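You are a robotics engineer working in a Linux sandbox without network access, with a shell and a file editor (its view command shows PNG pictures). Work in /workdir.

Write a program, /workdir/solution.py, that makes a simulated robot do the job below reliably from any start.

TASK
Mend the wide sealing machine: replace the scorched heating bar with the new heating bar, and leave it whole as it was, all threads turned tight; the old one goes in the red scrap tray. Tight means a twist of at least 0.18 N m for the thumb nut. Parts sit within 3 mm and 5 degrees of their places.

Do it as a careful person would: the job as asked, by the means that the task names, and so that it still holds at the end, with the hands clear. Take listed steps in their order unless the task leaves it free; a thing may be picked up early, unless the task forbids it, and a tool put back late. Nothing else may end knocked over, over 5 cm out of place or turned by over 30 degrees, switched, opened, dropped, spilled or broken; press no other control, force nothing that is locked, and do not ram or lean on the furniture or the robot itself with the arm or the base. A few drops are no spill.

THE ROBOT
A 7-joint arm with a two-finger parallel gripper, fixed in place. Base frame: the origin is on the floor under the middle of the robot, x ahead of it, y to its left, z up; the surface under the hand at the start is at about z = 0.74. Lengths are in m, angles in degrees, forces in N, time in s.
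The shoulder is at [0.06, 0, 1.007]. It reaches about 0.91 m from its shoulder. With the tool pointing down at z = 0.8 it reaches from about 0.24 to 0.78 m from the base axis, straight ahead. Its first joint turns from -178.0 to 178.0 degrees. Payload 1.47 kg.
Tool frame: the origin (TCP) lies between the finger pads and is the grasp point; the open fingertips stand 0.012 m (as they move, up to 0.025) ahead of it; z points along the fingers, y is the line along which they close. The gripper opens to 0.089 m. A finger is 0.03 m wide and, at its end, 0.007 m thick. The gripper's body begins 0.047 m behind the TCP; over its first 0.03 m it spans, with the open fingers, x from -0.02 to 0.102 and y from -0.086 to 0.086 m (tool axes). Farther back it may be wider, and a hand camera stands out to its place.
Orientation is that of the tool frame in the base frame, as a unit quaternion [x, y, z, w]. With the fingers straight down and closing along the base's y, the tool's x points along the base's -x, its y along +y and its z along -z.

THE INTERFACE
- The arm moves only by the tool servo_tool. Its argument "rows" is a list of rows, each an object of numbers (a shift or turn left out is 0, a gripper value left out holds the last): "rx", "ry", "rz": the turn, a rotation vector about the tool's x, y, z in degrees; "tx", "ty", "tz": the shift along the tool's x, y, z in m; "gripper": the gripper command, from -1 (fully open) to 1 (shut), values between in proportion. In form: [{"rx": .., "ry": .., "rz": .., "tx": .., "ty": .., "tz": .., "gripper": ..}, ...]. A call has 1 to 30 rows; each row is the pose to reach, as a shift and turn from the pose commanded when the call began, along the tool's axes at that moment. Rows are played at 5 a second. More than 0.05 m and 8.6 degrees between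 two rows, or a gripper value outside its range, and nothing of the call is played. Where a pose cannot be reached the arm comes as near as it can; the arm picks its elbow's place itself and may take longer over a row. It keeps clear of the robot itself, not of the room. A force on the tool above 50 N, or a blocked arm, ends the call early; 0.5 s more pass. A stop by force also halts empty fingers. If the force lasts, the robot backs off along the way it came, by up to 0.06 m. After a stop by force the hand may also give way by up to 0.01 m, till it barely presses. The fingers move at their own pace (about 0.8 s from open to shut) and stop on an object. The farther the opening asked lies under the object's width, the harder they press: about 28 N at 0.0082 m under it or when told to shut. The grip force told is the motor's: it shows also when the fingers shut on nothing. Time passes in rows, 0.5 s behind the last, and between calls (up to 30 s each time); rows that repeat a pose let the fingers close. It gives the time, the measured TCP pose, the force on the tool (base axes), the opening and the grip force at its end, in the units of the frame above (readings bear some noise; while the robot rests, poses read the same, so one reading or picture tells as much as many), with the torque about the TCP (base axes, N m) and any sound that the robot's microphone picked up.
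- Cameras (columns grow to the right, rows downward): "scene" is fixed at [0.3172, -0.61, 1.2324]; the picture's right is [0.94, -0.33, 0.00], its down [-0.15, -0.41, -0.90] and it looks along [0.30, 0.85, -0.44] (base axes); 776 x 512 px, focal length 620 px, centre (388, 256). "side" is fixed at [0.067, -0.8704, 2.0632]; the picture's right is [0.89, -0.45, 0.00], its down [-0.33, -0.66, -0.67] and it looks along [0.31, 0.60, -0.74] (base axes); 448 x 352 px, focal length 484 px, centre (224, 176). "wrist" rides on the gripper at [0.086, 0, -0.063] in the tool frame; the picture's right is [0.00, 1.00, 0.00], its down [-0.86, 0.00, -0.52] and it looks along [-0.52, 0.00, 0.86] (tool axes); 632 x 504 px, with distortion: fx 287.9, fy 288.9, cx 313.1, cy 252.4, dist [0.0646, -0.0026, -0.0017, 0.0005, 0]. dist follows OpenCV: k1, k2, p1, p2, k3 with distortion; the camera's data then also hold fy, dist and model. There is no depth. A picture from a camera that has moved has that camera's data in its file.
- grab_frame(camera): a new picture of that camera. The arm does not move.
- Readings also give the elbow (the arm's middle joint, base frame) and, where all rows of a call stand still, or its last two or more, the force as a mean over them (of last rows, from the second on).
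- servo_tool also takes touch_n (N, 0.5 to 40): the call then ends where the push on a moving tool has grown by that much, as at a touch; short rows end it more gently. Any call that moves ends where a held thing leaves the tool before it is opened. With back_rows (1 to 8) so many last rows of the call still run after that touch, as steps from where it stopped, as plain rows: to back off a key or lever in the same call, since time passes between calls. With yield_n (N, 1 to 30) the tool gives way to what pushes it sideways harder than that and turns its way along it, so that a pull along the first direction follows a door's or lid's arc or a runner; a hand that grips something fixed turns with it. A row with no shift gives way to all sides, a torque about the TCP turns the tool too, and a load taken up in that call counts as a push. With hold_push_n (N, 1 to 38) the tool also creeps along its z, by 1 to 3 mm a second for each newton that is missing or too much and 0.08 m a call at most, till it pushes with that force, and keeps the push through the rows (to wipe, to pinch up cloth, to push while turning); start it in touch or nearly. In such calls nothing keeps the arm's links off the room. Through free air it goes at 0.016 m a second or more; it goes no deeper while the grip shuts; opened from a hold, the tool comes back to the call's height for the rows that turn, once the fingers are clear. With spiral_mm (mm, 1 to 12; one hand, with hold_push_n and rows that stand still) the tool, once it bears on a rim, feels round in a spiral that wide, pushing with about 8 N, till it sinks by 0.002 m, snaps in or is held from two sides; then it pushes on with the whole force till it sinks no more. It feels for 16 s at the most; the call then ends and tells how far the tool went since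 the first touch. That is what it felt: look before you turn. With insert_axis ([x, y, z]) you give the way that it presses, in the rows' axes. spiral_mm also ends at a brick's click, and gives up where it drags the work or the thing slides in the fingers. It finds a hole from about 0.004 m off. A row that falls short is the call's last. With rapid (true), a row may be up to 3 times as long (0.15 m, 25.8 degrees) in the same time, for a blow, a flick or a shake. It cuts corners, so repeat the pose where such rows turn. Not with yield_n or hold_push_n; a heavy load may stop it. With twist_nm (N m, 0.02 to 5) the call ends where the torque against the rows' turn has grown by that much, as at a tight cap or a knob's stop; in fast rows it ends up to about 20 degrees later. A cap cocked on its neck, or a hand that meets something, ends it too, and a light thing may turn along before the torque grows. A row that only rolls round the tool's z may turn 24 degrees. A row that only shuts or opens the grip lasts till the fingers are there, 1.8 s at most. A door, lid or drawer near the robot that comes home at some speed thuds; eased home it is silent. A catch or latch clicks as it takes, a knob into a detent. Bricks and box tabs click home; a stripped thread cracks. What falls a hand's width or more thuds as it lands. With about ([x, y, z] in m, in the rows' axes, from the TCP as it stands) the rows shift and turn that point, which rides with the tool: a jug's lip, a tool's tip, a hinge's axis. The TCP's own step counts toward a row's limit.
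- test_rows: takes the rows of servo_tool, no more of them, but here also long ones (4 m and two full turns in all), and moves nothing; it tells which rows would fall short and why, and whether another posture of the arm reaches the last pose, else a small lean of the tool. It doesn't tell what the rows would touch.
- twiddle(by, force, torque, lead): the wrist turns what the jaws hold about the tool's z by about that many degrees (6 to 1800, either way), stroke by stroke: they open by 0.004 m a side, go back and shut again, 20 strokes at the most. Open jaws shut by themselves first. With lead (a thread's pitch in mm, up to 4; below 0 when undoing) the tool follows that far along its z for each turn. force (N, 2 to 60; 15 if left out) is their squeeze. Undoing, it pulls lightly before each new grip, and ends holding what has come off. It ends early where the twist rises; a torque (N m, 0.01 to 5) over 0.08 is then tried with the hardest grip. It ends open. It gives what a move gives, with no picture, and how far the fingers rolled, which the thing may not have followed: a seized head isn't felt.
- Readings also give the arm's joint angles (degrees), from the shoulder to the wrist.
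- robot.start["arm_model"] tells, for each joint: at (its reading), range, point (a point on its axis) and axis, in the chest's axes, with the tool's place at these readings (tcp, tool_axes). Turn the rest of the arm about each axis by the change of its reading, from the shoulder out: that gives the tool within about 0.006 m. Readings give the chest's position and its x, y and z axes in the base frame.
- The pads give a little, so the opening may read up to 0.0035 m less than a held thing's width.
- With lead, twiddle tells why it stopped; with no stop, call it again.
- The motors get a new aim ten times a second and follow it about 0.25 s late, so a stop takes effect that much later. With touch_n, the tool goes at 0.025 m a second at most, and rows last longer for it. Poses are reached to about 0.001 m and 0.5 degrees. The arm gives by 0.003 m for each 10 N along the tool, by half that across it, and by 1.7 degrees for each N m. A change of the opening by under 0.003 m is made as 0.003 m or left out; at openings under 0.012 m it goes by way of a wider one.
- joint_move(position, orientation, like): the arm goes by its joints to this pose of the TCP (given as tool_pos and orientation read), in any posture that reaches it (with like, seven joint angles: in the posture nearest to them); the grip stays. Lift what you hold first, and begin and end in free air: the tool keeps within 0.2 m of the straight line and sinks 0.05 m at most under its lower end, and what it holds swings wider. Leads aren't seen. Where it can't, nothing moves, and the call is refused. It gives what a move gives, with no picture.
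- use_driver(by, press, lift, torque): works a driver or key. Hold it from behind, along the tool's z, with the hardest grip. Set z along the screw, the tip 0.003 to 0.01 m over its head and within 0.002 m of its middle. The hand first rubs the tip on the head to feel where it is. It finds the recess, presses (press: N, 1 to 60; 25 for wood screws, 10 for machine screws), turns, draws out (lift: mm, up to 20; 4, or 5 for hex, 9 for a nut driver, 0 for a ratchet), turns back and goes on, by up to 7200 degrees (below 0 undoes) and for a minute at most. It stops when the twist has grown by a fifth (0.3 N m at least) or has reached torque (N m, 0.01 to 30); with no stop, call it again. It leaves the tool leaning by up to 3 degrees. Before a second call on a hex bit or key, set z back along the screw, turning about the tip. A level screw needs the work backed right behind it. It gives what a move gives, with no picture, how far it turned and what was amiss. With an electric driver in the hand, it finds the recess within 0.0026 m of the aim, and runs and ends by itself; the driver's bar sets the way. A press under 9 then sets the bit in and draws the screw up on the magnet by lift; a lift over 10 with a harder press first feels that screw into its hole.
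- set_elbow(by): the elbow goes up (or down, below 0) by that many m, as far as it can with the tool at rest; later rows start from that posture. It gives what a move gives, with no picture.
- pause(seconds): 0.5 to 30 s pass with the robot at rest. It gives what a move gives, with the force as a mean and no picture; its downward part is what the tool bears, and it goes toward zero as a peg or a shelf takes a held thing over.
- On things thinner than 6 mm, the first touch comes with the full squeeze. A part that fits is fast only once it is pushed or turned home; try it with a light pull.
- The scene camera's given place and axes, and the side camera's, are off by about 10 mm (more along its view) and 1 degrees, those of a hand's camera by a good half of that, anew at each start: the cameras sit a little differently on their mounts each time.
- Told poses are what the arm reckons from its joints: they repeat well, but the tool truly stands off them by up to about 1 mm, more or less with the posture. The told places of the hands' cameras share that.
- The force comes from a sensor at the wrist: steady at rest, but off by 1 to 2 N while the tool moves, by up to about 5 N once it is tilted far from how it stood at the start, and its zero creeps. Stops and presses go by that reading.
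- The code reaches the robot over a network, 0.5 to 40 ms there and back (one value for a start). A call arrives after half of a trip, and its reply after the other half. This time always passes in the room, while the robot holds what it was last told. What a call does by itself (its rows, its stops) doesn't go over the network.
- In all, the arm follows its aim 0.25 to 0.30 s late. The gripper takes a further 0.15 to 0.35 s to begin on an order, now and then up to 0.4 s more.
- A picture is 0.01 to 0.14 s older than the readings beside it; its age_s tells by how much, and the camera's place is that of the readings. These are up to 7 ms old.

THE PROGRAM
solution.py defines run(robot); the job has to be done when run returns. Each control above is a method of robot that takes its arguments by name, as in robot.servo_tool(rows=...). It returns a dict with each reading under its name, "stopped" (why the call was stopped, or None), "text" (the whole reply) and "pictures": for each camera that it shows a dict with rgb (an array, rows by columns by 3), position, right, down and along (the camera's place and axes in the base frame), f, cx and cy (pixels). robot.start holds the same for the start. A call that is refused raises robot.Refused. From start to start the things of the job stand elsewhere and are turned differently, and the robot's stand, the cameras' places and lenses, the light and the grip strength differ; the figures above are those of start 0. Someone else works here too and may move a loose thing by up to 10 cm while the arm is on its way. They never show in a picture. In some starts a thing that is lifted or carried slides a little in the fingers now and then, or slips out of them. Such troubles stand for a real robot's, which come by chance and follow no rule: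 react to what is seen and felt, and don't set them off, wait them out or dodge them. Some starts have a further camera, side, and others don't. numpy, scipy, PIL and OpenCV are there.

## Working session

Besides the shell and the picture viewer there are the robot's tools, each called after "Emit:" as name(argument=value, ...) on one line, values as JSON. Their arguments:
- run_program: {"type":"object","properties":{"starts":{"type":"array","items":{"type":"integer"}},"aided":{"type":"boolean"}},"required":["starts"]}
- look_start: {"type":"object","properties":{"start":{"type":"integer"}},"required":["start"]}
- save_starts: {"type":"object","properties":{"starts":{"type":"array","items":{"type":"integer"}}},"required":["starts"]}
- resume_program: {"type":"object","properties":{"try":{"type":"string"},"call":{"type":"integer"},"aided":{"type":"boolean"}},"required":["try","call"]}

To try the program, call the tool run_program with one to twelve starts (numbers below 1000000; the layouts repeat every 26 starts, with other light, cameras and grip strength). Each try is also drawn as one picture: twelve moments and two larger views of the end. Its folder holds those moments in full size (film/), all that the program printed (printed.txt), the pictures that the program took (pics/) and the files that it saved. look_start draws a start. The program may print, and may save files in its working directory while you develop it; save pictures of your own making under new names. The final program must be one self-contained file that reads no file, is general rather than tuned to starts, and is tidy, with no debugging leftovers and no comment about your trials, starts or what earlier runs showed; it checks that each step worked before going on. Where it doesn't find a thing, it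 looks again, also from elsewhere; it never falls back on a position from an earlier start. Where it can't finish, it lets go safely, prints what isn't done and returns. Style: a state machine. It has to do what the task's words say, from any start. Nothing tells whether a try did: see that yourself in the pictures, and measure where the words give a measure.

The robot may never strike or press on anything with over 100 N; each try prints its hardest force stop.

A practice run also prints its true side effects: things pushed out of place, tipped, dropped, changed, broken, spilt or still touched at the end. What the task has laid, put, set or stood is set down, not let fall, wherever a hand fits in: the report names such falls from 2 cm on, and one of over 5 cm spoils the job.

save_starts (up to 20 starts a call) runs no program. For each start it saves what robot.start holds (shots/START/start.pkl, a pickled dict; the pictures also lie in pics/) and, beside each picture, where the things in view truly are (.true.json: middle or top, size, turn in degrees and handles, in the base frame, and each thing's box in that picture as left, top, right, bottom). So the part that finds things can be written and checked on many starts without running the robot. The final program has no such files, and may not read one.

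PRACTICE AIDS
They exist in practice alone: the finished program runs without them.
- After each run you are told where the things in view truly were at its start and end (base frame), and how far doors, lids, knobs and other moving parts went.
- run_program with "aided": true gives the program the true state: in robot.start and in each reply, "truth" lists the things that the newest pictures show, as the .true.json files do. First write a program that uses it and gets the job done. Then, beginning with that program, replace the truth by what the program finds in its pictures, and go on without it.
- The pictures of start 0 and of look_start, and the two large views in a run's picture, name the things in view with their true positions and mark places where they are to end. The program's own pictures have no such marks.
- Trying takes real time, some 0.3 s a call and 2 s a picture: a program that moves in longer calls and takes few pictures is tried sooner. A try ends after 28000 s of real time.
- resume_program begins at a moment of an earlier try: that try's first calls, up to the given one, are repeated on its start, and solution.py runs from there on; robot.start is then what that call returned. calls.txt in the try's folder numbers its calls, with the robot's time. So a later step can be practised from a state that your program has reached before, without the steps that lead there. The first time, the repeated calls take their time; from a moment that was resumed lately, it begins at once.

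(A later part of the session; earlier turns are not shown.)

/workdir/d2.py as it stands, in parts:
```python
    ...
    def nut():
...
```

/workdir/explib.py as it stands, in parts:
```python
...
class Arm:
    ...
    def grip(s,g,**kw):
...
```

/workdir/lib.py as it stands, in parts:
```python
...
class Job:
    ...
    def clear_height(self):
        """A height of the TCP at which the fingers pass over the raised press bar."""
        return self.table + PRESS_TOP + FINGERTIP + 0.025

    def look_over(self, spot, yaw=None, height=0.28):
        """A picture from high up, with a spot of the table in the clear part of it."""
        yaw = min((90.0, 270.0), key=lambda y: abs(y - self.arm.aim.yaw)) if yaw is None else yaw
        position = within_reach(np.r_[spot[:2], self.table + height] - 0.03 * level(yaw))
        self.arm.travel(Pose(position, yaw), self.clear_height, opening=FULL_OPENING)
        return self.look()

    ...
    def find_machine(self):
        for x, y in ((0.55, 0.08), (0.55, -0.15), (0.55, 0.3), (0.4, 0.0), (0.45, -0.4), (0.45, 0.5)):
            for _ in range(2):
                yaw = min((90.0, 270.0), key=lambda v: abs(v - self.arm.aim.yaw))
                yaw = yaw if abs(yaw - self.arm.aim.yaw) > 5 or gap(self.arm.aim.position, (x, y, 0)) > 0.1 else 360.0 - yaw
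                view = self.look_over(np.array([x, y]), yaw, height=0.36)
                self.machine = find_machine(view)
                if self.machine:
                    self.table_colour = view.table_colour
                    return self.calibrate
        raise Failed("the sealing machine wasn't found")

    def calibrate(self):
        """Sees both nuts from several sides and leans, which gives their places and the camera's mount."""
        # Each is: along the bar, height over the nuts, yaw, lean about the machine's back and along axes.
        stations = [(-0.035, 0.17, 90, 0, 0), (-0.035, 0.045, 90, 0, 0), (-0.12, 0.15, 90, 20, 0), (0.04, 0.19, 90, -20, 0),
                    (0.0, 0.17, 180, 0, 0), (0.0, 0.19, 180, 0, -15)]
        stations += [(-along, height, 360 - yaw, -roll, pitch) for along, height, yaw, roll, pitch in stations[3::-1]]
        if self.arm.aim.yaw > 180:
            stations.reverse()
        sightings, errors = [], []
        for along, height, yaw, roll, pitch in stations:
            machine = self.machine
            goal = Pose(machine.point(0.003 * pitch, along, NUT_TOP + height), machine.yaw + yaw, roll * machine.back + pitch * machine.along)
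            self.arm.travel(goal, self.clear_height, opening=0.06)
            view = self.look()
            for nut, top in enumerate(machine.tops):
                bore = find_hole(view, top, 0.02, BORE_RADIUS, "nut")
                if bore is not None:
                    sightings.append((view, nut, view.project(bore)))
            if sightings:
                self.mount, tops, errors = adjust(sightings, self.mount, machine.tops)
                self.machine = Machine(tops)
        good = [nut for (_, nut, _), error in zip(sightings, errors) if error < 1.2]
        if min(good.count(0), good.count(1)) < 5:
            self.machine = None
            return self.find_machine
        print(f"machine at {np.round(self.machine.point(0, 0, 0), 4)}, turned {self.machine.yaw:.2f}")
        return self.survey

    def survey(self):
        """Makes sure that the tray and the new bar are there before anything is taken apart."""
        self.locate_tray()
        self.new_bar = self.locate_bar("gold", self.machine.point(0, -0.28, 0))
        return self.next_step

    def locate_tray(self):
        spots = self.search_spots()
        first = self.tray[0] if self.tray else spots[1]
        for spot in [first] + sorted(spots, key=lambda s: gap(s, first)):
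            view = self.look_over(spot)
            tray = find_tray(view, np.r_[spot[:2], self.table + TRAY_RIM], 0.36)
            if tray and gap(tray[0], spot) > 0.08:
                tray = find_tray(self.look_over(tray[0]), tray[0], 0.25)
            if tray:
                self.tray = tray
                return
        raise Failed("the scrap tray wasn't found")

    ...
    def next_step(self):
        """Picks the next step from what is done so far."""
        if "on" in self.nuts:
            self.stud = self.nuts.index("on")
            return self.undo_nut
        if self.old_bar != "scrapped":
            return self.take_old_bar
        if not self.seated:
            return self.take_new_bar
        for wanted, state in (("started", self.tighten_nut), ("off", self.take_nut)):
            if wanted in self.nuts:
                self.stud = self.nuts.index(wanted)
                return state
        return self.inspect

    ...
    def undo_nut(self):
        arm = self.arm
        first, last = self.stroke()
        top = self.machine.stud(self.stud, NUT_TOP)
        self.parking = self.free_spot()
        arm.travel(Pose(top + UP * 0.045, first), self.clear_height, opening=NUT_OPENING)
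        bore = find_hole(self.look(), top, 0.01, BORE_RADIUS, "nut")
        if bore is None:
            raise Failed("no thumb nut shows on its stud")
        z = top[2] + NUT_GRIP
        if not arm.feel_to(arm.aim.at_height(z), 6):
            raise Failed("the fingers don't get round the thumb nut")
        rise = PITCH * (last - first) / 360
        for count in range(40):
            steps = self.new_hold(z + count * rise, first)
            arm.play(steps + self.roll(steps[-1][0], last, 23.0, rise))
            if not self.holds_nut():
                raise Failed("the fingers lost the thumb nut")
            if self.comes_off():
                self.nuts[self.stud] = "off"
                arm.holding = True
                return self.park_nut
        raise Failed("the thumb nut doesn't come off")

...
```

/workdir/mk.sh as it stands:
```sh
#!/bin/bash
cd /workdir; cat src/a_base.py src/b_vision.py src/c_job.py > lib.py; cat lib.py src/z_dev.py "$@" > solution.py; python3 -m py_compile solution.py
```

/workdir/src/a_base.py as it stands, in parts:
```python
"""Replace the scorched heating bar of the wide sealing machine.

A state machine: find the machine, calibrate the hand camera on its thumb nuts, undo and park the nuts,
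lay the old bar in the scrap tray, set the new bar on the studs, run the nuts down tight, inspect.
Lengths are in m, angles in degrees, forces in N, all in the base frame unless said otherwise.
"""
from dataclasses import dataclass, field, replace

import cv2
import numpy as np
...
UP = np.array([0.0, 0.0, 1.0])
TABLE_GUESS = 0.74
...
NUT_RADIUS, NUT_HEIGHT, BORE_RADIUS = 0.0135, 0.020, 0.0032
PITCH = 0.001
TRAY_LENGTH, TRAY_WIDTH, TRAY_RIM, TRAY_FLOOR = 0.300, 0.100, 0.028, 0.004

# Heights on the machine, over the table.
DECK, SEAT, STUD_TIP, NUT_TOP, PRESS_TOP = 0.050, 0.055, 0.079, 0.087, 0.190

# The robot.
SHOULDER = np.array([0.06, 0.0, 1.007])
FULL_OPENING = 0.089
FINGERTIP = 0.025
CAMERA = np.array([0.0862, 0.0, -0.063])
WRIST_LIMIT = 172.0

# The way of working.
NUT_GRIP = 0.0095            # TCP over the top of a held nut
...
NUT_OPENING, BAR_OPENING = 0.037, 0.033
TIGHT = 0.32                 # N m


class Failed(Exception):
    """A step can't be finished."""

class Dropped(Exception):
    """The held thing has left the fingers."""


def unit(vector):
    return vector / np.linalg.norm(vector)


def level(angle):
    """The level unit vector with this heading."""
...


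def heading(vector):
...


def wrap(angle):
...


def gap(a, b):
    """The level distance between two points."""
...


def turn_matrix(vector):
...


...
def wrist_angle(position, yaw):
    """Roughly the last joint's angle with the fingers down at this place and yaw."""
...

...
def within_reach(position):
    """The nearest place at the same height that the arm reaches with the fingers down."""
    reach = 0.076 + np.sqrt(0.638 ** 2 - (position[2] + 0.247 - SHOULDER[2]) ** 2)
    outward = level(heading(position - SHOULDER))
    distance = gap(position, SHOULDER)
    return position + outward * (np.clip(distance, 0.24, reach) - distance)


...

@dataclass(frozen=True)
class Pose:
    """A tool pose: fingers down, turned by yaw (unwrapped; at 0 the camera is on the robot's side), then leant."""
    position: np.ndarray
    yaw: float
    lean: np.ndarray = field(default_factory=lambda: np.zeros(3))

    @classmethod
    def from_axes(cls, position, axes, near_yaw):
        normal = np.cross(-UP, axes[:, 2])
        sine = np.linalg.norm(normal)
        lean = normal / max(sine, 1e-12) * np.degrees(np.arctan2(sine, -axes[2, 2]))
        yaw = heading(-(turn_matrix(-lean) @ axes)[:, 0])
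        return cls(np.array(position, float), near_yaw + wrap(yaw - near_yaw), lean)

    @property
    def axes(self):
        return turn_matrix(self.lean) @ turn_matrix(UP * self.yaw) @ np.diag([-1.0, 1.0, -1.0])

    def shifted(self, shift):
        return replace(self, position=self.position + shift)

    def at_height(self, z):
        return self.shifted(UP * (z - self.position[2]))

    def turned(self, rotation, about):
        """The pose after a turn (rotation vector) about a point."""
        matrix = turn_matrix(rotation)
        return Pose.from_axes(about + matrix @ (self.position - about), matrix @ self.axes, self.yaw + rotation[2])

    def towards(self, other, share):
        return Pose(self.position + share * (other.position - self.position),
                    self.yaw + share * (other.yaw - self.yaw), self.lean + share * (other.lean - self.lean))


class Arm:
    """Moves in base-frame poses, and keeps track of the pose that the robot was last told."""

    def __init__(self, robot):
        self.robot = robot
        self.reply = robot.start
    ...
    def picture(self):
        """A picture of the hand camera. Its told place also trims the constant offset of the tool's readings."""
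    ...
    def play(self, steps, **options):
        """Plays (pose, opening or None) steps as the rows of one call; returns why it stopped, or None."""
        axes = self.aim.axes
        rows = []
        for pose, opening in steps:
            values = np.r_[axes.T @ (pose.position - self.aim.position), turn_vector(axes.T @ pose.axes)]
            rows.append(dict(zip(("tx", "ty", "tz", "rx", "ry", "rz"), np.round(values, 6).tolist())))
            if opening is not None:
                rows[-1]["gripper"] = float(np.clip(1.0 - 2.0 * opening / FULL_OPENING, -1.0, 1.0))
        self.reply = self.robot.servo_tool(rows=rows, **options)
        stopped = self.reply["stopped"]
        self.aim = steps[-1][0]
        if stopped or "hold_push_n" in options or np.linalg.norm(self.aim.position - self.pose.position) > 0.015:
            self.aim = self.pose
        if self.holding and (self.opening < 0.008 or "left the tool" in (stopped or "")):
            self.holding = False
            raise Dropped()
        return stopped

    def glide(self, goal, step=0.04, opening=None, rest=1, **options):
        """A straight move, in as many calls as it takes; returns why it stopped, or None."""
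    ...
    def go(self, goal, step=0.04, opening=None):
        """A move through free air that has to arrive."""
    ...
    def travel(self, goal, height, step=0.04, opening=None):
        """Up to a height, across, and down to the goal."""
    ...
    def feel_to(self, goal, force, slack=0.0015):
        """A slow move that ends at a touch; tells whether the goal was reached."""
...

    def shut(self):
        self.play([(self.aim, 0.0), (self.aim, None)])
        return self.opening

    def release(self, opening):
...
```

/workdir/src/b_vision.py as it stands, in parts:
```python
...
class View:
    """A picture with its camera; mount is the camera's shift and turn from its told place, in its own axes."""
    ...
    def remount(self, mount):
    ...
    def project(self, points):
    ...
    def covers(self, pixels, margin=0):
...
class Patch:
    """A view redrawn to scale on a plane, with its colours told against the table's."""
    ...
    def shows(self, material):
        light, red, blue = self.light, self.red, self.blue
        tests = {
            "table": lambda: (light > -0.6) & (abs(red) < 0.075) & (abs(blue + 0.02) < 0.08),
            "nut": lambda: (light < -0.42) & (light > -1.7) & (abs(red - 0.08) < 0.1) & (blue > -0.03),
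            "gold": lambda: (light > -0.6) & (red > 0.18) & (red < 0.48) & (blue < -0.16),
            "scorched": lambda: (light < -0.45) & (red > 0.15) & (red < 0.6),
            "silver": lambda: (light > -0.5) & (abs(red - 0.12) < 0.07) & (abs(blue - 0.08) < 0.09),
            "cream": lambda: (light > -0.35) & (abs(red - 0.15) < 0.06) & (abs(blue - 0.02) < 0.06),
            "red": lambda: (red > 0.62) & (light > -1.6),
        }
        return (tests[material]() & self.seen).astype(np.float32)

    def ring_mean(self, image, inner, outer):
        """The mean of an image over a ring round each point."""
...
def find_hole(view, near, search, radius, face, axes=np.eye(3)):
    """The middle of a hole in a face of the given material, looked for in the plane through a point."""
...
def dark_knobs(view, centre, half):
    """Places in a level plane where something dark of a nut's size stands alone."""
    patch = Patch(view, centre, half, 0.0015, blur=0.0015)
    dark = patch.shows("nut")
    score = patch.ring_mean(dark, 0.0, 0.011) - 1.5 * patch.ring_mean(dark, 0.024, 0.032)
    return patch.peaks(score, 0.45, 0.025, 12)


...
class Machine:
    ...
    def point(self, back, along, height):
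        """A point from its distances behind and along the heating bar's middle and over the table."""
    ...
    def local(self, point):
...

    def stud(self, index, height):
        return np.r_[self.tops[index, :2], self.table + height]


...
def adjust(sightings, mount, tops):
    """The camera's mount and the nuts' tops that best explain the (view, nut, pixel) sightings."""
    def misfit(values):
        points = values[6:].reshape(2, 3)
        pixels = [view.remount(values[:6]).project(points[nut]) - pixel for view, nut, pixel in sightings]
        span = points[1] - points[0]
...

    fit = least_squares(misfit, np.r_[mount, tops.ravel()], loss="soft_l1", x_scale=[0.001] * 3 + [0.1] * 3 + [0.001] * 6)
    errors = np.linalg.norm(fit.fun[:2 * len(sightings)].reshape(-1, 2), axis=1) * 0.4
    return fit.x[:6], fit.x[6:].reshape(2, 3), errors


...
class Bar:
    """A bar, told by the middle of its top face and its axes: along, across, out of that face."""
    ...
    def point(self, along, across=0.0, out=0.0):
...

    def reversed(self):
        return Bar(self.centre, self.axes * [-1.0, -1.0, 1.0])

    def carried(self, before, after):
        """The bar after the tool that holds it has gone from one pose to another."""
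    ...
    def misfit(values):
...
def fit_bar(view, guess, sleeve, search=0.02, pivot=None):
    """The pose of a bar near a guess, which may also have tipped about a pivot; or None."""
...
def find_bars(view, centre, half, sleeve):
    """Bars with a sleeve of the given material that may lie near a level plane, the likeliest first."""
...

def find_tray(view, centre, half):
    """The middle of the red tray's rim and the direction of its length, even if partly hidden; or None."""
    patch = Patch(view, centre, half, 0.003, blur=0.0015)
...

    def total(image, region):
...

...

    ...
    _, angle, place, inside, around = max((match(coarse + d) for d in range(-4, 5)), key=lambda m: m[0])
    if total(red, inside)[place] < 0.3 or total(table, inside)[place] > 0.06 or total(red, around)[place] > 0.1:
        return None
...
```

View /workdir/v/m.png

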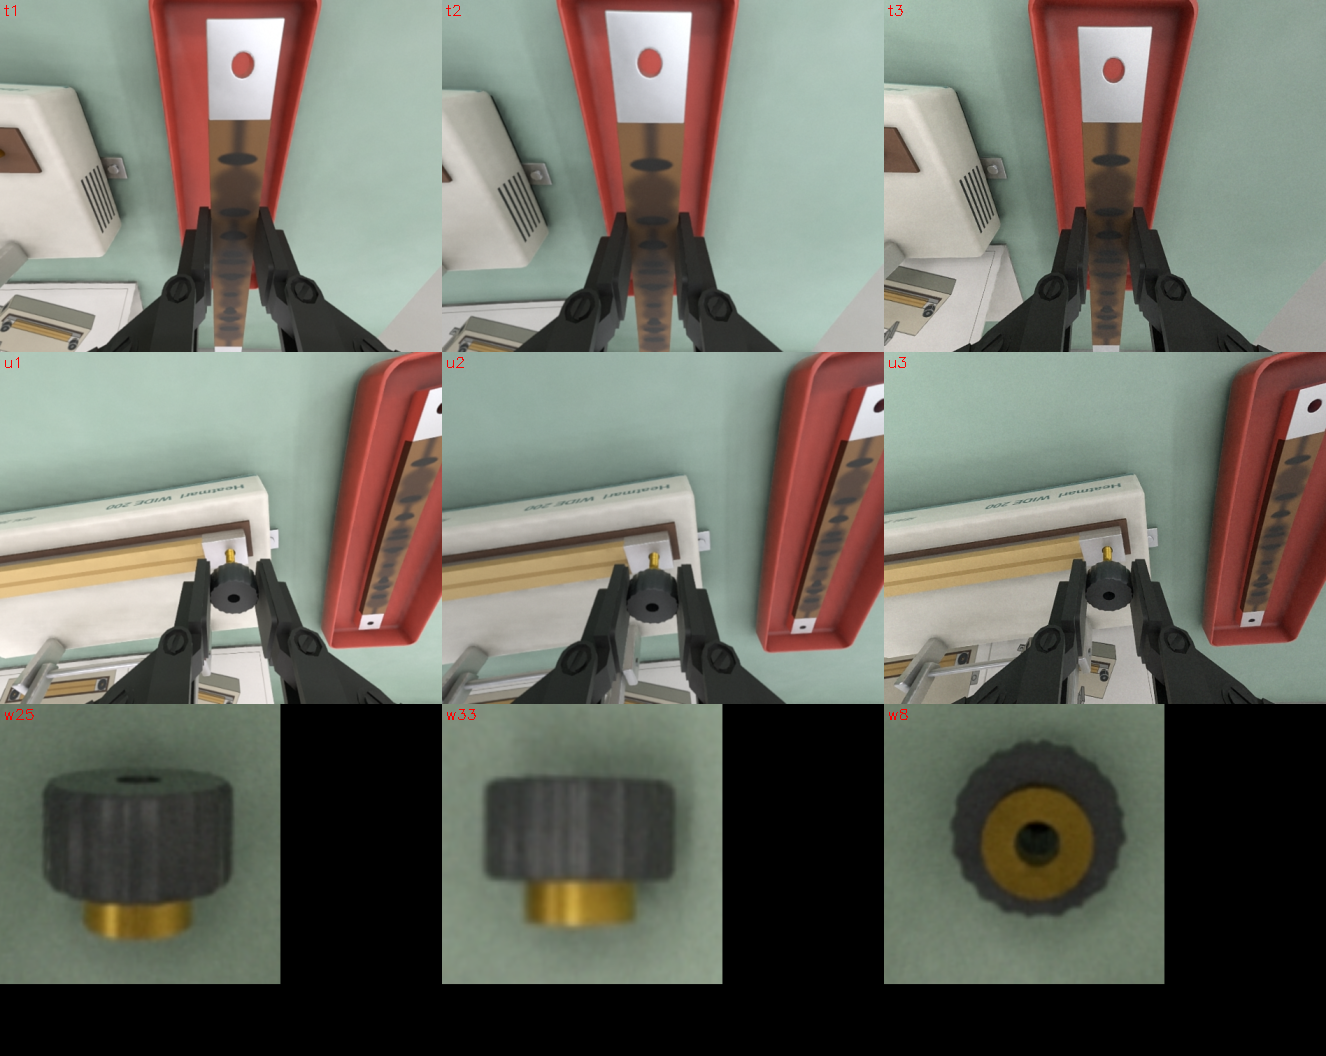

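```bash
cd /workdir && cp -r src src_v1 && python3 - <<'EOF'
s=open('src/a_base.py').read()
s=s.replace('''A state machine: find the machine, calibrate the hand camera on its thumb nuts, undo and park the nuts,
lay the old bar in the scrap tray, set the new bar on the studs, run the nuts down tight, inspect.
''','''A state machine: find the machine, calibrate the hand camera on its thumb nuts, undo and park the nuts,
lay the old bar in the scrap tray, set the new bar on the studs, run the nuts down tight, inspect.
A thing that has been moved or has slipped is looked for and taken again; a fallen nut is stood upright.
''')
s=s.replace("from dataclasses import dataclass, field, replace\n","from dataclasses import dataclass, field, replace\nfrom itertools import product\n")
s=s.replace("PITCH = 0.001\n","COLLAR_RADIUS, COLLAR_HEIGHT, PITCH = 0.008, 0.006, 0.001\n")
s=s.replace('''# Heights on the machine, over the table.
DECK, SEAT, STUD_TIP, NUT_TOP, PRESS_TOP = 0.050, 0.055, 0.079, 0.087, 0.190
''','''# The machine: heights over the table, and its outline from the middle of the heating bar.
DECK, SEAT, STUD_TIP, NUT_TOP, PRESS_TOP = 0.050, 0.055, 0.079, 0.087, 0.190
FRONT, PRESS_FRONT, REAR, HALF_WIDTH = -0.030, 0.090, 0.120, 0.145
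''')
s=s.replace('''FULL_OPENING = 0.089
FINGERTIP = 0.025
CAMERA = np.array([0.0862, 0.0, -0.063])
WRIST_LIMIT = 172.0
''','''ARM_LENGTH, WRIST_STEP, HAND_LENGTH, WRIST_LIMIT = 0.638, 0.076, 0.247, 172.0
FULL_OPENING, FINGERTIP, FINGER_WIDTH = 0.089, 0.025, 0.030
CAMERA = np.array([0.0862, 0.0, -0.063])
HAND_CORNERS = np.array([[0.11, 0.0, -0.06]] + [[x, y, -0.06] for x in (-0.04, 0.04) for y in (-0.08, 0.08)])
''')
s=s.replace('''TIGHT = 0.32                 # N m
''','''CARRY = STUD_TIP + 0.012     # the underside of a carried thing over the table
TIGHT, TIGHT_ENOUGH = 0.32, 0.23    # N m: the twist aimed at, and the least taken if the pads slip sooner
''')
s=s.replace('''class Dropped(Exception):
    """The held thing has left the fingers."""


''','')
s=s.replace("raise Dropped()",'raise Failed("the held thing has left the fingers")')
s=s.replace("reach = 0.076 + np.sqrt(0.638 ** 2 - (position[2] + 0.247 - SHOULDER[2]) ** 2)","reach = WRIST_STEP + np.sqrt(ARM_LENGTH ** 2 - (position[2] + HAND_LENGTH - SHOULDER[2]) ** 2)")
s=s.replace('''    """A tool pose: fingers down, turned by yaw (unwrapped; at 0 the camera is on the robot's side), then leant."""''',
'''    """A tool pose: fingers down, leant (a rotation vector), then turned by yaw (unwrapped; at 0 the camera is towards the robot)."""''')
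s=s.replace('''        return cls(np.array(position, float), near_yaw + wrap(yaw - near_yaw), lean)
''','''        return cls(np.array(position, float), near_yaw + wrap(yaw - near_yaw), turn_matrix(-UP * yaw) @ lean)

    @classmethod
    def tipped(cls, position, yaw, tip):
        """A pose leant about the fingers' closing line; a tip above 0 raises the camera."""
        return cls(position, yaw, np.array([0.0, tip, 0.0]))
''')
s=s.replace('''        return turn_matrix(self.lean) @ turn_matrix(UP * self.yaw) @ np.diag([-1.0, 1.0, -1.0])
''','''        return turn_matrix(UP * self.yaw) @ turn_matrix(self.lean) @ np.diag([-1.0, 1.0, -1.0])

    @property
    def overreach(self):
        """How far the pose lies beyond the arm's reach; below 0 if within it."""
        fingers = self.axes[:, 2]
        wrist = self.position - HAND_LENGTH * fingers - SHOULDER
        return np.linalg.norm(wrist - WRIST_STEP * unit(wrist - (wrist @ fingers) * fingers)) - ARM_LENGTH

    def reachable(self):
        """The pose, with the fingers leant outwards as far as it takes to reach it."""
        pose = self
        for _ in range(12):
            if pose.overreach > 0:
                pose = pose.turned(2.0 * level(heading(self.position - SHOULDER) - 90), self.position)
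        return pose
''')
s=s.replace('''    @property
    def force(self):
        return np.array(self.reply["ft_force"], float)

    @property
    def torque(self):
        return np.array(self.reply["ft_torque"], float)
''','''    @property
    def twist(self):
        """The torque on the tool about the vertical; above 0 while it tightens a nut."""
        return self.reply["ft_torque"][2]
''')
s=s.replace('''    def shut(self):
        self.play([(self.aim, 0.0), (self.aim, None)])
        return self.opening
''','''    def grips(self, width):
        return abs(self.opening - width) < 0.0035

    def take(self, width):
        """Shuts the fingers on a loose thing of this width."""
        self.play([(self.aim, 0.0), (self.aim, None)])
        if not self.grips(width):
            raise Failed("the fingers missed what they were to take")
        self.holding = True
''')
open('src/a_base.py','w').write(s)

s=open('src/b_vision.py').read()
s=s.replace('''            "gold": lambda''','''            "brass": lambda: (red > 0.12) & (red < 0.5) & (blue < -0.5),
            "gold": lambda''')
s=s.replace('''    """Places in a level plane where something dark of a nut's size stands alone."""''','''    """Places in a level plane where something of a nut's size and colours stands alone."""''')
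s=s.replace('''    dark = patch.shows("nut")
    score = patch.ring_mean(dark''','''    dark = patch.shows("nut") + patch.shows("brass")
    score = patch.ring_mean(dark''')
s=s.replace('''@dataclass(frozen=True)
class Machine:''','''@dataclass(frozen=True)
class Nut:
    """A loose nut: its middle, its axis from the brass collar to the top, and the height of what it lies on."""
    centre: np.ndarray
    axis: np.ndarray
    support: float

    @property
    def upright(self):
        return self.axis[2] > 0.5

    @property
    def on_side(self):
        return abs(self.axis[2]) < 0.5

    def stencils(self, eye, grain):
        """The shapes of its knob and of its collar, seen from a point, on the level plane through its middle."""
        first = unit(np.cross(self.axis, [0.6, 0.0, 0.8]))
        circle = np.array([x * first + y * np.cross(self.axis, first) for x, y, _ in map(level, range(0, 360, 15))])
        joint, half = COLLAR_HEIGHT - NUT_HEIGHT / 2, round(0.027 / grain)
        parts = [(1, NUT_RADIUS, NUT_HEIGHT / 2), (2, COLLAR_RADIUS, -NUT_HEIGHT / 2)]
        image = np.zeros((2 * half + 1, 2 * half + 1), np.uint8)
        for label, radius, end in parts if (eye - self.centre) @ self.axis < joint else parts[::-1]:
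            rays = np.vstack([self.centre + (radius - grain / 2) * circle + h * self.axis for h in (joint, end)]) - eye
            flat = (eye + rays * (self.centre[2] - eye[2]) / rays[:, 2:] - self.centre)[:, :2] / grain + half
            cv2.fillConvexPoly(image, cv2.convexHull(np.round(16 * flat).astype(np.int32)), label, shift=4)
        return (image == 1).astype(np.float32), (image == 2).astype(np.float32)


def fit_nut(view, near, support, search):
    """The nut lying at this height, near the line of sight to a point, that fits the picture best, and its score."""
    best, best_score = None, 0.0
    for rise, axes in ((NUT_HEIGHT / 2, [UP, -UP]), (NUT_RADIUS, map(level, range(0, 360, 10)))):
        centre = view.position + (near - view.position) * (support + rise - view.position[2]) / (near[2] - view.position[2])
        patch = Patch(view, centre, search + 0.025, 0.0005, blur=0.0006)
        dark, brass = patch.shows("nut"), 2.0 * patch.shows("brass")
        close = np.linalg.norm(patch.points - centre, axis=-1) < search
        for axis in axes:
            knob, collar = Nut(centre, axis, support).stencils(view.position, patch.grain)
            window = cv2.dilate(knob + collar, cv2.getStructuringElement(cv2.MORPH_ELLIPSE, (17, 17)))
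            agreed = cv2.filter2D(dark, -1, knob) + cv2.filter2D(brass, -1, collar)
            score = close * 2 * agreed / (knob.sum() + 2.0 * collar.sum() + cv2.filter2D(dark + brass, -1, window))
            if score.max() > best_score:
                best, best_score = Nut(patch.points[np.unravel_index(score.argmax(), score.shape)], axis, support), score.max()
    return best, best_score


@dataclass(frozen=True)
class Machine:''')
s=s.replace('''    def stud(self, index, height):''','''    def covers(self, point, margin=0.0):
        """Whether a point lies over the machine's body."""
        back, along, _ = self.local(point)
        return FRONT - margin < back < REAR + margin and abs(along) < HALF_WIDTH + margin

    def stud(self, index, height):''')
s=s.replace('''    fit = least_squares(misfit, np.r_[mount, tops.ravel()], loss="soft_l1", x_scale=[0.001] * 3 + [0.1] * 3 + [0.001] * 6)
    errors = np.linalg.norm(fit.fun[:2 * len(sightings)].reshape(-1, 2), axis=1) * 0.4
    return fit.x[:6], fit.x[6:].reshape(2, 3), errors
''','''    values = np.r_[mount, tops.ravel()]
    for loss, softness in (("soft_l1", 1.0), ("cauchy", 2.5)):
        values = least_squares(misfit, values, loss=loss, f_scale=softness, x_scale=[0.001] * 3 + [0.1] * 3 + [0.001] * 6).x
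    errors = np.linalg.norm(misfit(values)[:2 * len(sightings)].reshape(-1, 2), axis=1) * 0.4
    return values[:6], values[6:].reshape(2, 3), errors
''')
s=s.replace('''    def reversed(self):''','''    def at_height(self, z):
        return Bar(np.r_[self.centre[:2], z], self.axes)

    def reversed(self):''')
s=s.replace('''def find_tray(view, centre, half):
    """The middle of the red tray's rim and the direction of its length, even if partly hidden; or None."""''','''def find_tray(view, centre, half, least=0.3):
    """The middle of the red tray's rim and the direction of its length, if at least that share of it shows; or None."""''')
s=s.replace("total(red, inside)[place] < 0.3 or","total(red, inside)[place] < least or")
open('src/b_vision.py','w').write(s)
EOF
cat > src/c_job.py <<'EOF'


# ---------------------------------------------------------------------------------------------- the job

class Job:
    """Each state is a method that does one step, checks it, and returns the next state or raises Failed."""

    def __init__(self, robot):
        self.robot = robot
        self.arm = Arm(robot)
        self.mount = np.zeros(6)
        self.table_colour = None
        self.machine = None
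        self.calibrated = False
        self.tray = None                # the middle of its rim, and its direction
        self.bars = {}                  # where each bar was last, by its sleeve
        self.grip = None                # the held bar, and the tool's pose when it was seen so
        self.scrapped = self.seated = self.inspected = False
        self.nuts = ["on", "on"]        # for each stud: on (to be undone), off, started or tight
        self.lifts = [0.0, 0.0]         # how far each nut on a stud stands over its seat
        self.stud = 0
        self.parked = []                # loose nuts that stand ready
        self.stray = None               # where a loose nut that isn't parked was last
        self.nut, self.nut_view = None, None
        self.nut_in_hand = None         # the top of the held nut's bore, in the tool's axes
        self.nut_spot = None            # the pose at which a nut was set down last
        self.blocked = []               # grips at which the fingers met something
        self.slides = 0

    # ------------------------------------------------------------------ the course of the job

    def run(self):
        state, troubles = self.next_step, 0
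        for _ in range(250):
            if state is None or troubles > 15:
                break
            try:
                state = state()
            except (Failed, self.robot.Refused) as trouble:
                print(f"{state.__name__}: {trouble}")
                state, troubles = self.recover, troubles + 1
        if state is not None:
            self.give_up()

    def next_step(self):
        """Picks the next step from what is done so far."""
        if not self.calibrated:
            return self.find_machine
        if not self.bars:
            return self.survey
        if self.nuts.count("off") > len(self.parked):
            return self.find_nut
        if "on" in self.nuts:
            self.stud = self.nuts.index("on")
            return self.undo_nut
        if not self.scrapped:
            return self.take_old_bar
        if not self.seated:
            return self.take_new_bar
        for wanted, state in (("started", self.tighten_nut), ("off", self.take_nut)):
            if wanted in self.nuts:
                self.stud = self.nuts.index(wanted)
                return state
        return None if self.inspected else self.inspect

    def recover(self):
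        """Sets down what is held, notes where it is left, and rises clear."""
        arm = self.arm
        if arm.holding:
            over = arm.aim.at_height(max(arm.aim.position[2], self.table + CARRY + NUT_HEIGHT + NUT_GRIP))
            if self.machine.covers(over.position, 0.05) and arm.feel_to(over, 10):
                arm.glide(over.shifted(-self.machine.back * (0.18 + self.machine.local(over.position)[0])), 0.02, touch_n=10)
            arm.feel_to(arm.aim.at_height(self.table + 0.02), 5)
        if self.grip:
            self.bars[self.sleeve], self.grip = self.grip[0].carried(self.grip[1], arm.pose), None
        self.stray = np.r_[arm.pose.position[:2], self.table + NUT_HEIGHT / 2]
        if 0.008 < arm.opening < 0.03:
            arm.release(NUT_OPENING)
        arm.holding = False
        arm.glide(arm.aim.shifted(UP * 0.05), 0.02)
        arm.go(Pose(within_reach(arm.aim.at_height(self.clear_height).position), arm.aim.yaw))
        return self.next_step

    def give_up(self):
        try:
            self.recover()
        except (Failed, self.robot.Refused):
            self.arm.release(NUT_OPENING)
        steps = (("the old bar in the scrap tray", self.scrapped), ("the new bar on the studs", self.seated),
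                 ("both thumb nuts tight", self.nuts == ["tight", "tight"]), ("the last inspection", self.inspected))
        print("Not done:", "; ".join(step for step, done in steps if not done))

    def inspect(self):
        """Looks whether the old bar is still in the tray, and the new one is in its place under both nuts."""
        self.scrapped = self.old_bar_in_tray()
        if not self.scrapped:
            return self.next_step
        seat = self.seat()
        view = self.look_over(seat.centre, self.machine.yaw + 180, self.clear_height - self.table)
        if Patch(view, seat.centre, (0.09, 0.009), 0.002, seat.axes).shows("gold").mean() < 0.6:
            raise Failed("the new bar doesn't show in its place")
        if any(find_hole(view, top, 0.004, BORE_RADIUS, "nut") is None for top in self.machine.tops):
            raise Failed("a thumb nut doesn't show in its place")
        self.inspected = True
        print("Done: the old bar is in the scrap tray, the new one is in its place, and both nuts are tight.")
        return self.next_step

    # ------------------------------------------------------------------ looking, and judging poses

    @property
    def table(self):
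        return self.machine.table if self.machine else TABLE_GUESS

    @property
    def clear_height(self):
        """A height of the TCP at which the fingers pass over the raised press bar."""
        return self.table + PRESS_TOP + FINGERTIP + 0.025

    def look(self):
        return View(self.arm.picture(), self.mount, self.table_colour)

    def look_over(self, spot, yaw=None, height=0.28):
        """A picture from high up, with a spot of the table in the clear part of it."""
        yaw = min((90.0, 270.0), key=lambda y: abs(y - self.arm.aim.yaw)) if yaw is None else yaw
        position = np.r_[spot[:2], self.table + height] - 0.03 * level(yaw)
        if self.machine:
            position -= self.machine.back * max(self.machine.local(position)[0] - REAR, 0.0)
        self.arm.travel(Pose(within_reach(position), yaw), self.clear_height, opening=FULL_OPENING)
        return self.look()

    def search(self, first):
        """Pictures of the table round the machine, each with its spot, beginning at a given one."""
        spots = [self.machine.point(back, along, 0) for back, along in
                 ((0, -0.28), (0, 0.28), (-0.12, 0), (0.03, 0), (-0.18, -0.3), (-0.18, 0.3), (0.05, -0.45), (0.05, 0.45))]
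        for spot in [first] + sorted(spots, key=lambda s: gap(s, first)):
            yield self.look_over(spot), spot

    def awkwardness(self, pose):
        """A cost for a low pose that is beyond reach, near the wrist's limit, at the press bar or far behind the machine."""
        cost = 100.0 * max(pose.overreach, 0.0) + 0.05 * max(abs(wrist_angle(pose.position, pose.yaw)) - 160, 0.0)
        for back, along, _ in map(self.machine.local, pose.position + HAND_CORNERS @ pose.axes.T):
            cost += 10.0 * (back > PRESS_FRONT and abs(along) < HALF_WIDTH - 0.015) + 10.0 * max(back - REAR - 0.05, 0.0)
        return cost

    def crowding(self, view, pose, opening):
        """A cost for what shows, or has been felt, where the open fingers would be."""
        tips = pose.position + FINGERTIP * pose.axes[:, 2]
        patch = Patch(view, tips, (FINGER_WIDTH / 2 + 0.004, 0.05), 0.001, turn_matrix(UP * pose.yaw))
        clutter = patch.seen * (1.0 - patch.shows("table")) * (1.0 - patch.shows("cream") * (tips[2] > self.table + DECK))
        beyond = abs((patch.points - tips) @ level(pose.yaw + 90)) - opening / 2
        felt = sum(gap(other.position, pose.position) < 0.012 and abs(wrap(2 * (other.yaw - pose.yaw))) < 50 for other in self.blocked)
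        return 6.0 * clutter[(beyond > -0.001) & (beyond < 0.011)].mean() + 1.5 * clutter[beyond > 0.011].mean() + 3.0 * felt

    def reach_round(self, pose):
        """Lowers the open fingers round a thing."""
        if not self.arm.feel_to(pose, 6, slack=0.003):
            self.blocked.append(pose)
            raise Failed("something is in the fingers' way")

    # ------------------------------------------------------------------ getting to know the place

    def find_machine(self):
        self.machine = None
        for spot in ((0.55, 0.08), (0.55, -0.15), (0.55, 0.3), (0.4, 0.0), (0.45, -0.4), (0.45, 0.5)):
            for yaw in sorted((90.0, 270.0), key=lambda y: abs(y - self.arm.aim.yaw)):
                view = self.look_over(spot, yaw, height=0.36)
                self.machine = find_machine(view)
                if self.machine:
                    self.table_colour = view.table_colour
                    return self.calibrate
        raise Failed("the sealing machine wasn't found")

    def calibrate(self):
        """Sees both nuts from several sides and leans, which gives their places and the camera's mount."""
        def sight(view, search):
            bores = [find_hole(view.remount(self.mount), top, search, BORE_RADIUS, "nut") for top in self.machine.tops]
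            return [(view, nut, view.project(bore)) for nut, bore in enumerate(bores) if bore is not None]

        def refit():
            if not sightings:
                raise Failed("the thumb nuts don't show")
            self.mount, tops, errors = adjust(sightings, self.mount, self.machine.tops)
            self.machine = Machine(tops)
            return [nut for (_, nut, _), error in zip(sightings, errors) if error < 1.2]

        # Each is: place behind and along the bar, height over the nuts, yaw, tip.
        side = [(0, -0.035, 0.17, 90, 0), (0, -0.035, 0.045, 90, 0), (0, -0.12, 0.15, 90, -20), (0, 0.04, 0.19, 90, 20)]
        stations = side + [(0, 0, 0.17, 180, 0), (-0.045, 0, 0.19, 180, 15)]
        stations += [(back, -along, height, 360 - yaw, tip) for back, along, height, yaw, tip in side[::-1]]
        views, sightings = [], []
        for back, along, height, yaw, tip in stations[::-1] if self.arm.aim.yaw > 180 else stations:
            goal = Pose.tipped(self.machine.point(back, along, NUT_TOP + height), self.machine.yaw + yaw, tip)
            self.arm.travel(goal, self.clear_height, opening=0.06)
            views.append(self.look())
            sightings += sight(views[-1], 0.02)
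            refit()
        for search in (0.006, 0.004):
            sightings = [sighting for view in views for sighting in sight(view, search)]
            good = refit()
        if min(good.count(0), good.count(1)) < 5:
            raise Failed("the pictures of the thumb nuts don't agree")
        self.calibrated = True
        return self.next_step

    def survey(self):
        """Makes sure that the tray and the new bar are there before anything is taken apart."""
        self.locate_tray()
        self.bars = {"gold": self.locate_bar("gold", self.machine.point(0, -0.28, 0)), "scorched": self.seat()}
        return self.next_step

    def locate_tray(self):
        """Finds the tray; returns the picture that shows it."""
        for view, spot in self.search(self.tray[0] if self.tray else self.machine.point(0, 0.28, 0)):
            tray = find_tray(view, np.r_[spot[:2], self.table + TRAY_RIM], 0.36)
            if tray and gap(tray[0], spot) > 0.08:
                view = self.look_over(tray[0])
                tray = find_tray(view, tray[0], 0.25)
            if tray:
                self.tray = tray
                return view
        raise Failed("the scrap tray wasn't found")

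    def bar_in(self, view, spot, sleeve):
        """The bar with this sleeve, if it lies near a spot in the picture; or None."""
        for height in (0.017, 0.045, 0.075):
            for guess in find_bars(view, np.r_[spot[:2], self.table + height], 0.33, sleeve)[:2]:
                bar = fit_bar(view, guess, sleeve)
                if bar and 0.005 < bar.centre[2] - self.table < 0.11 and abs(bar.axes[2, 0]) < 0.45:
                    return bar
        return None

    def locate_bar(self, sleeve, first):
        for view, spot in self.search(first):
            bar = self.bar_in(view, spot, sleeve)
            if bar:
                return bar
        raise Failed(f"the {'new' if sleeve == 'gold' else 'old'} heating bar wasn't found")

    # ------------------------------------------------------------------ nuts on the studs

    def stroke(self):
        """The least and the greatest yaw for turning the present nut, with the camera off the press bar."""
        straight = wrist_angle(self.machine.tops[self.stud], 0.0)
        if self.stud == 0:
            return max(self.machine.yaw + 10, straight - WRIST_LIMIT + 10), self.machine.yaw + 140
        return self.machine.yaw + 220, min(self.machine.yaw + 350, straight + WRIST_LIMIT - 10)

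    def roll(self, start, yaw, step):
        """Steps that turn the tool about the present stud's axis and follow its thread."""
        count = max(1, int(np.ceil(abs(yaw - start.yaw) / step)))
        turns = (yaw - start.yaw) * np.arange(1, count + 1) / count
        return [(start.turned(UP * turn, self.machine.tops[self.stud]).shifted(UP * PITCH * turn / 360), None) for turn in turns]

    def nut_pose(self, yaw):
        """The tool's pose for holding the nut on the present stud."""
        return Pose(self.machine.stud(self.stud, NUT_TOP + NUT_GRIP + max(self.lifts[self.stud], 0.0)), yaw)

    def new_hold(self, yaw):
        """Steps that let go of the nut on the stud and turn back to a yaw."""
        start, end = self.arm.aim.at_height(self.nut_pose(0).position[2]), self.nut_pose(yaw)
        count = max(1, int(np.ceil(abs(yaw - start.yaw) / 23.0)))
        back = [(self.nut_pose(y), None) for y in np.linspace(start.yaw, yaw, count + 1)]
        return [(start, None), (start, NUT_OPENING)] + back + [(end, None)]

    def turn_nut_on_stud(self, steps, **options):
        """Plays steps that end in a turn of the gripped nut; returns why they stopped, or None."""
        gripped = steps[0][0].yaw if len(steps) == 1 else max(steps, key=lambda step: step[1] == 0.0)[0].yaw
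        stopped = self.arm.play(steps, **options)
        if not self.arm.grips(2 * NUT_RADIUS):
            raise Failed("the fingers lost the thumb nut")
        self.lifts[self.stud] += PITCH * (self.arm.pose.yaw - gripped) / 360
        return stopped
EOF
```

```text
(no output)
```

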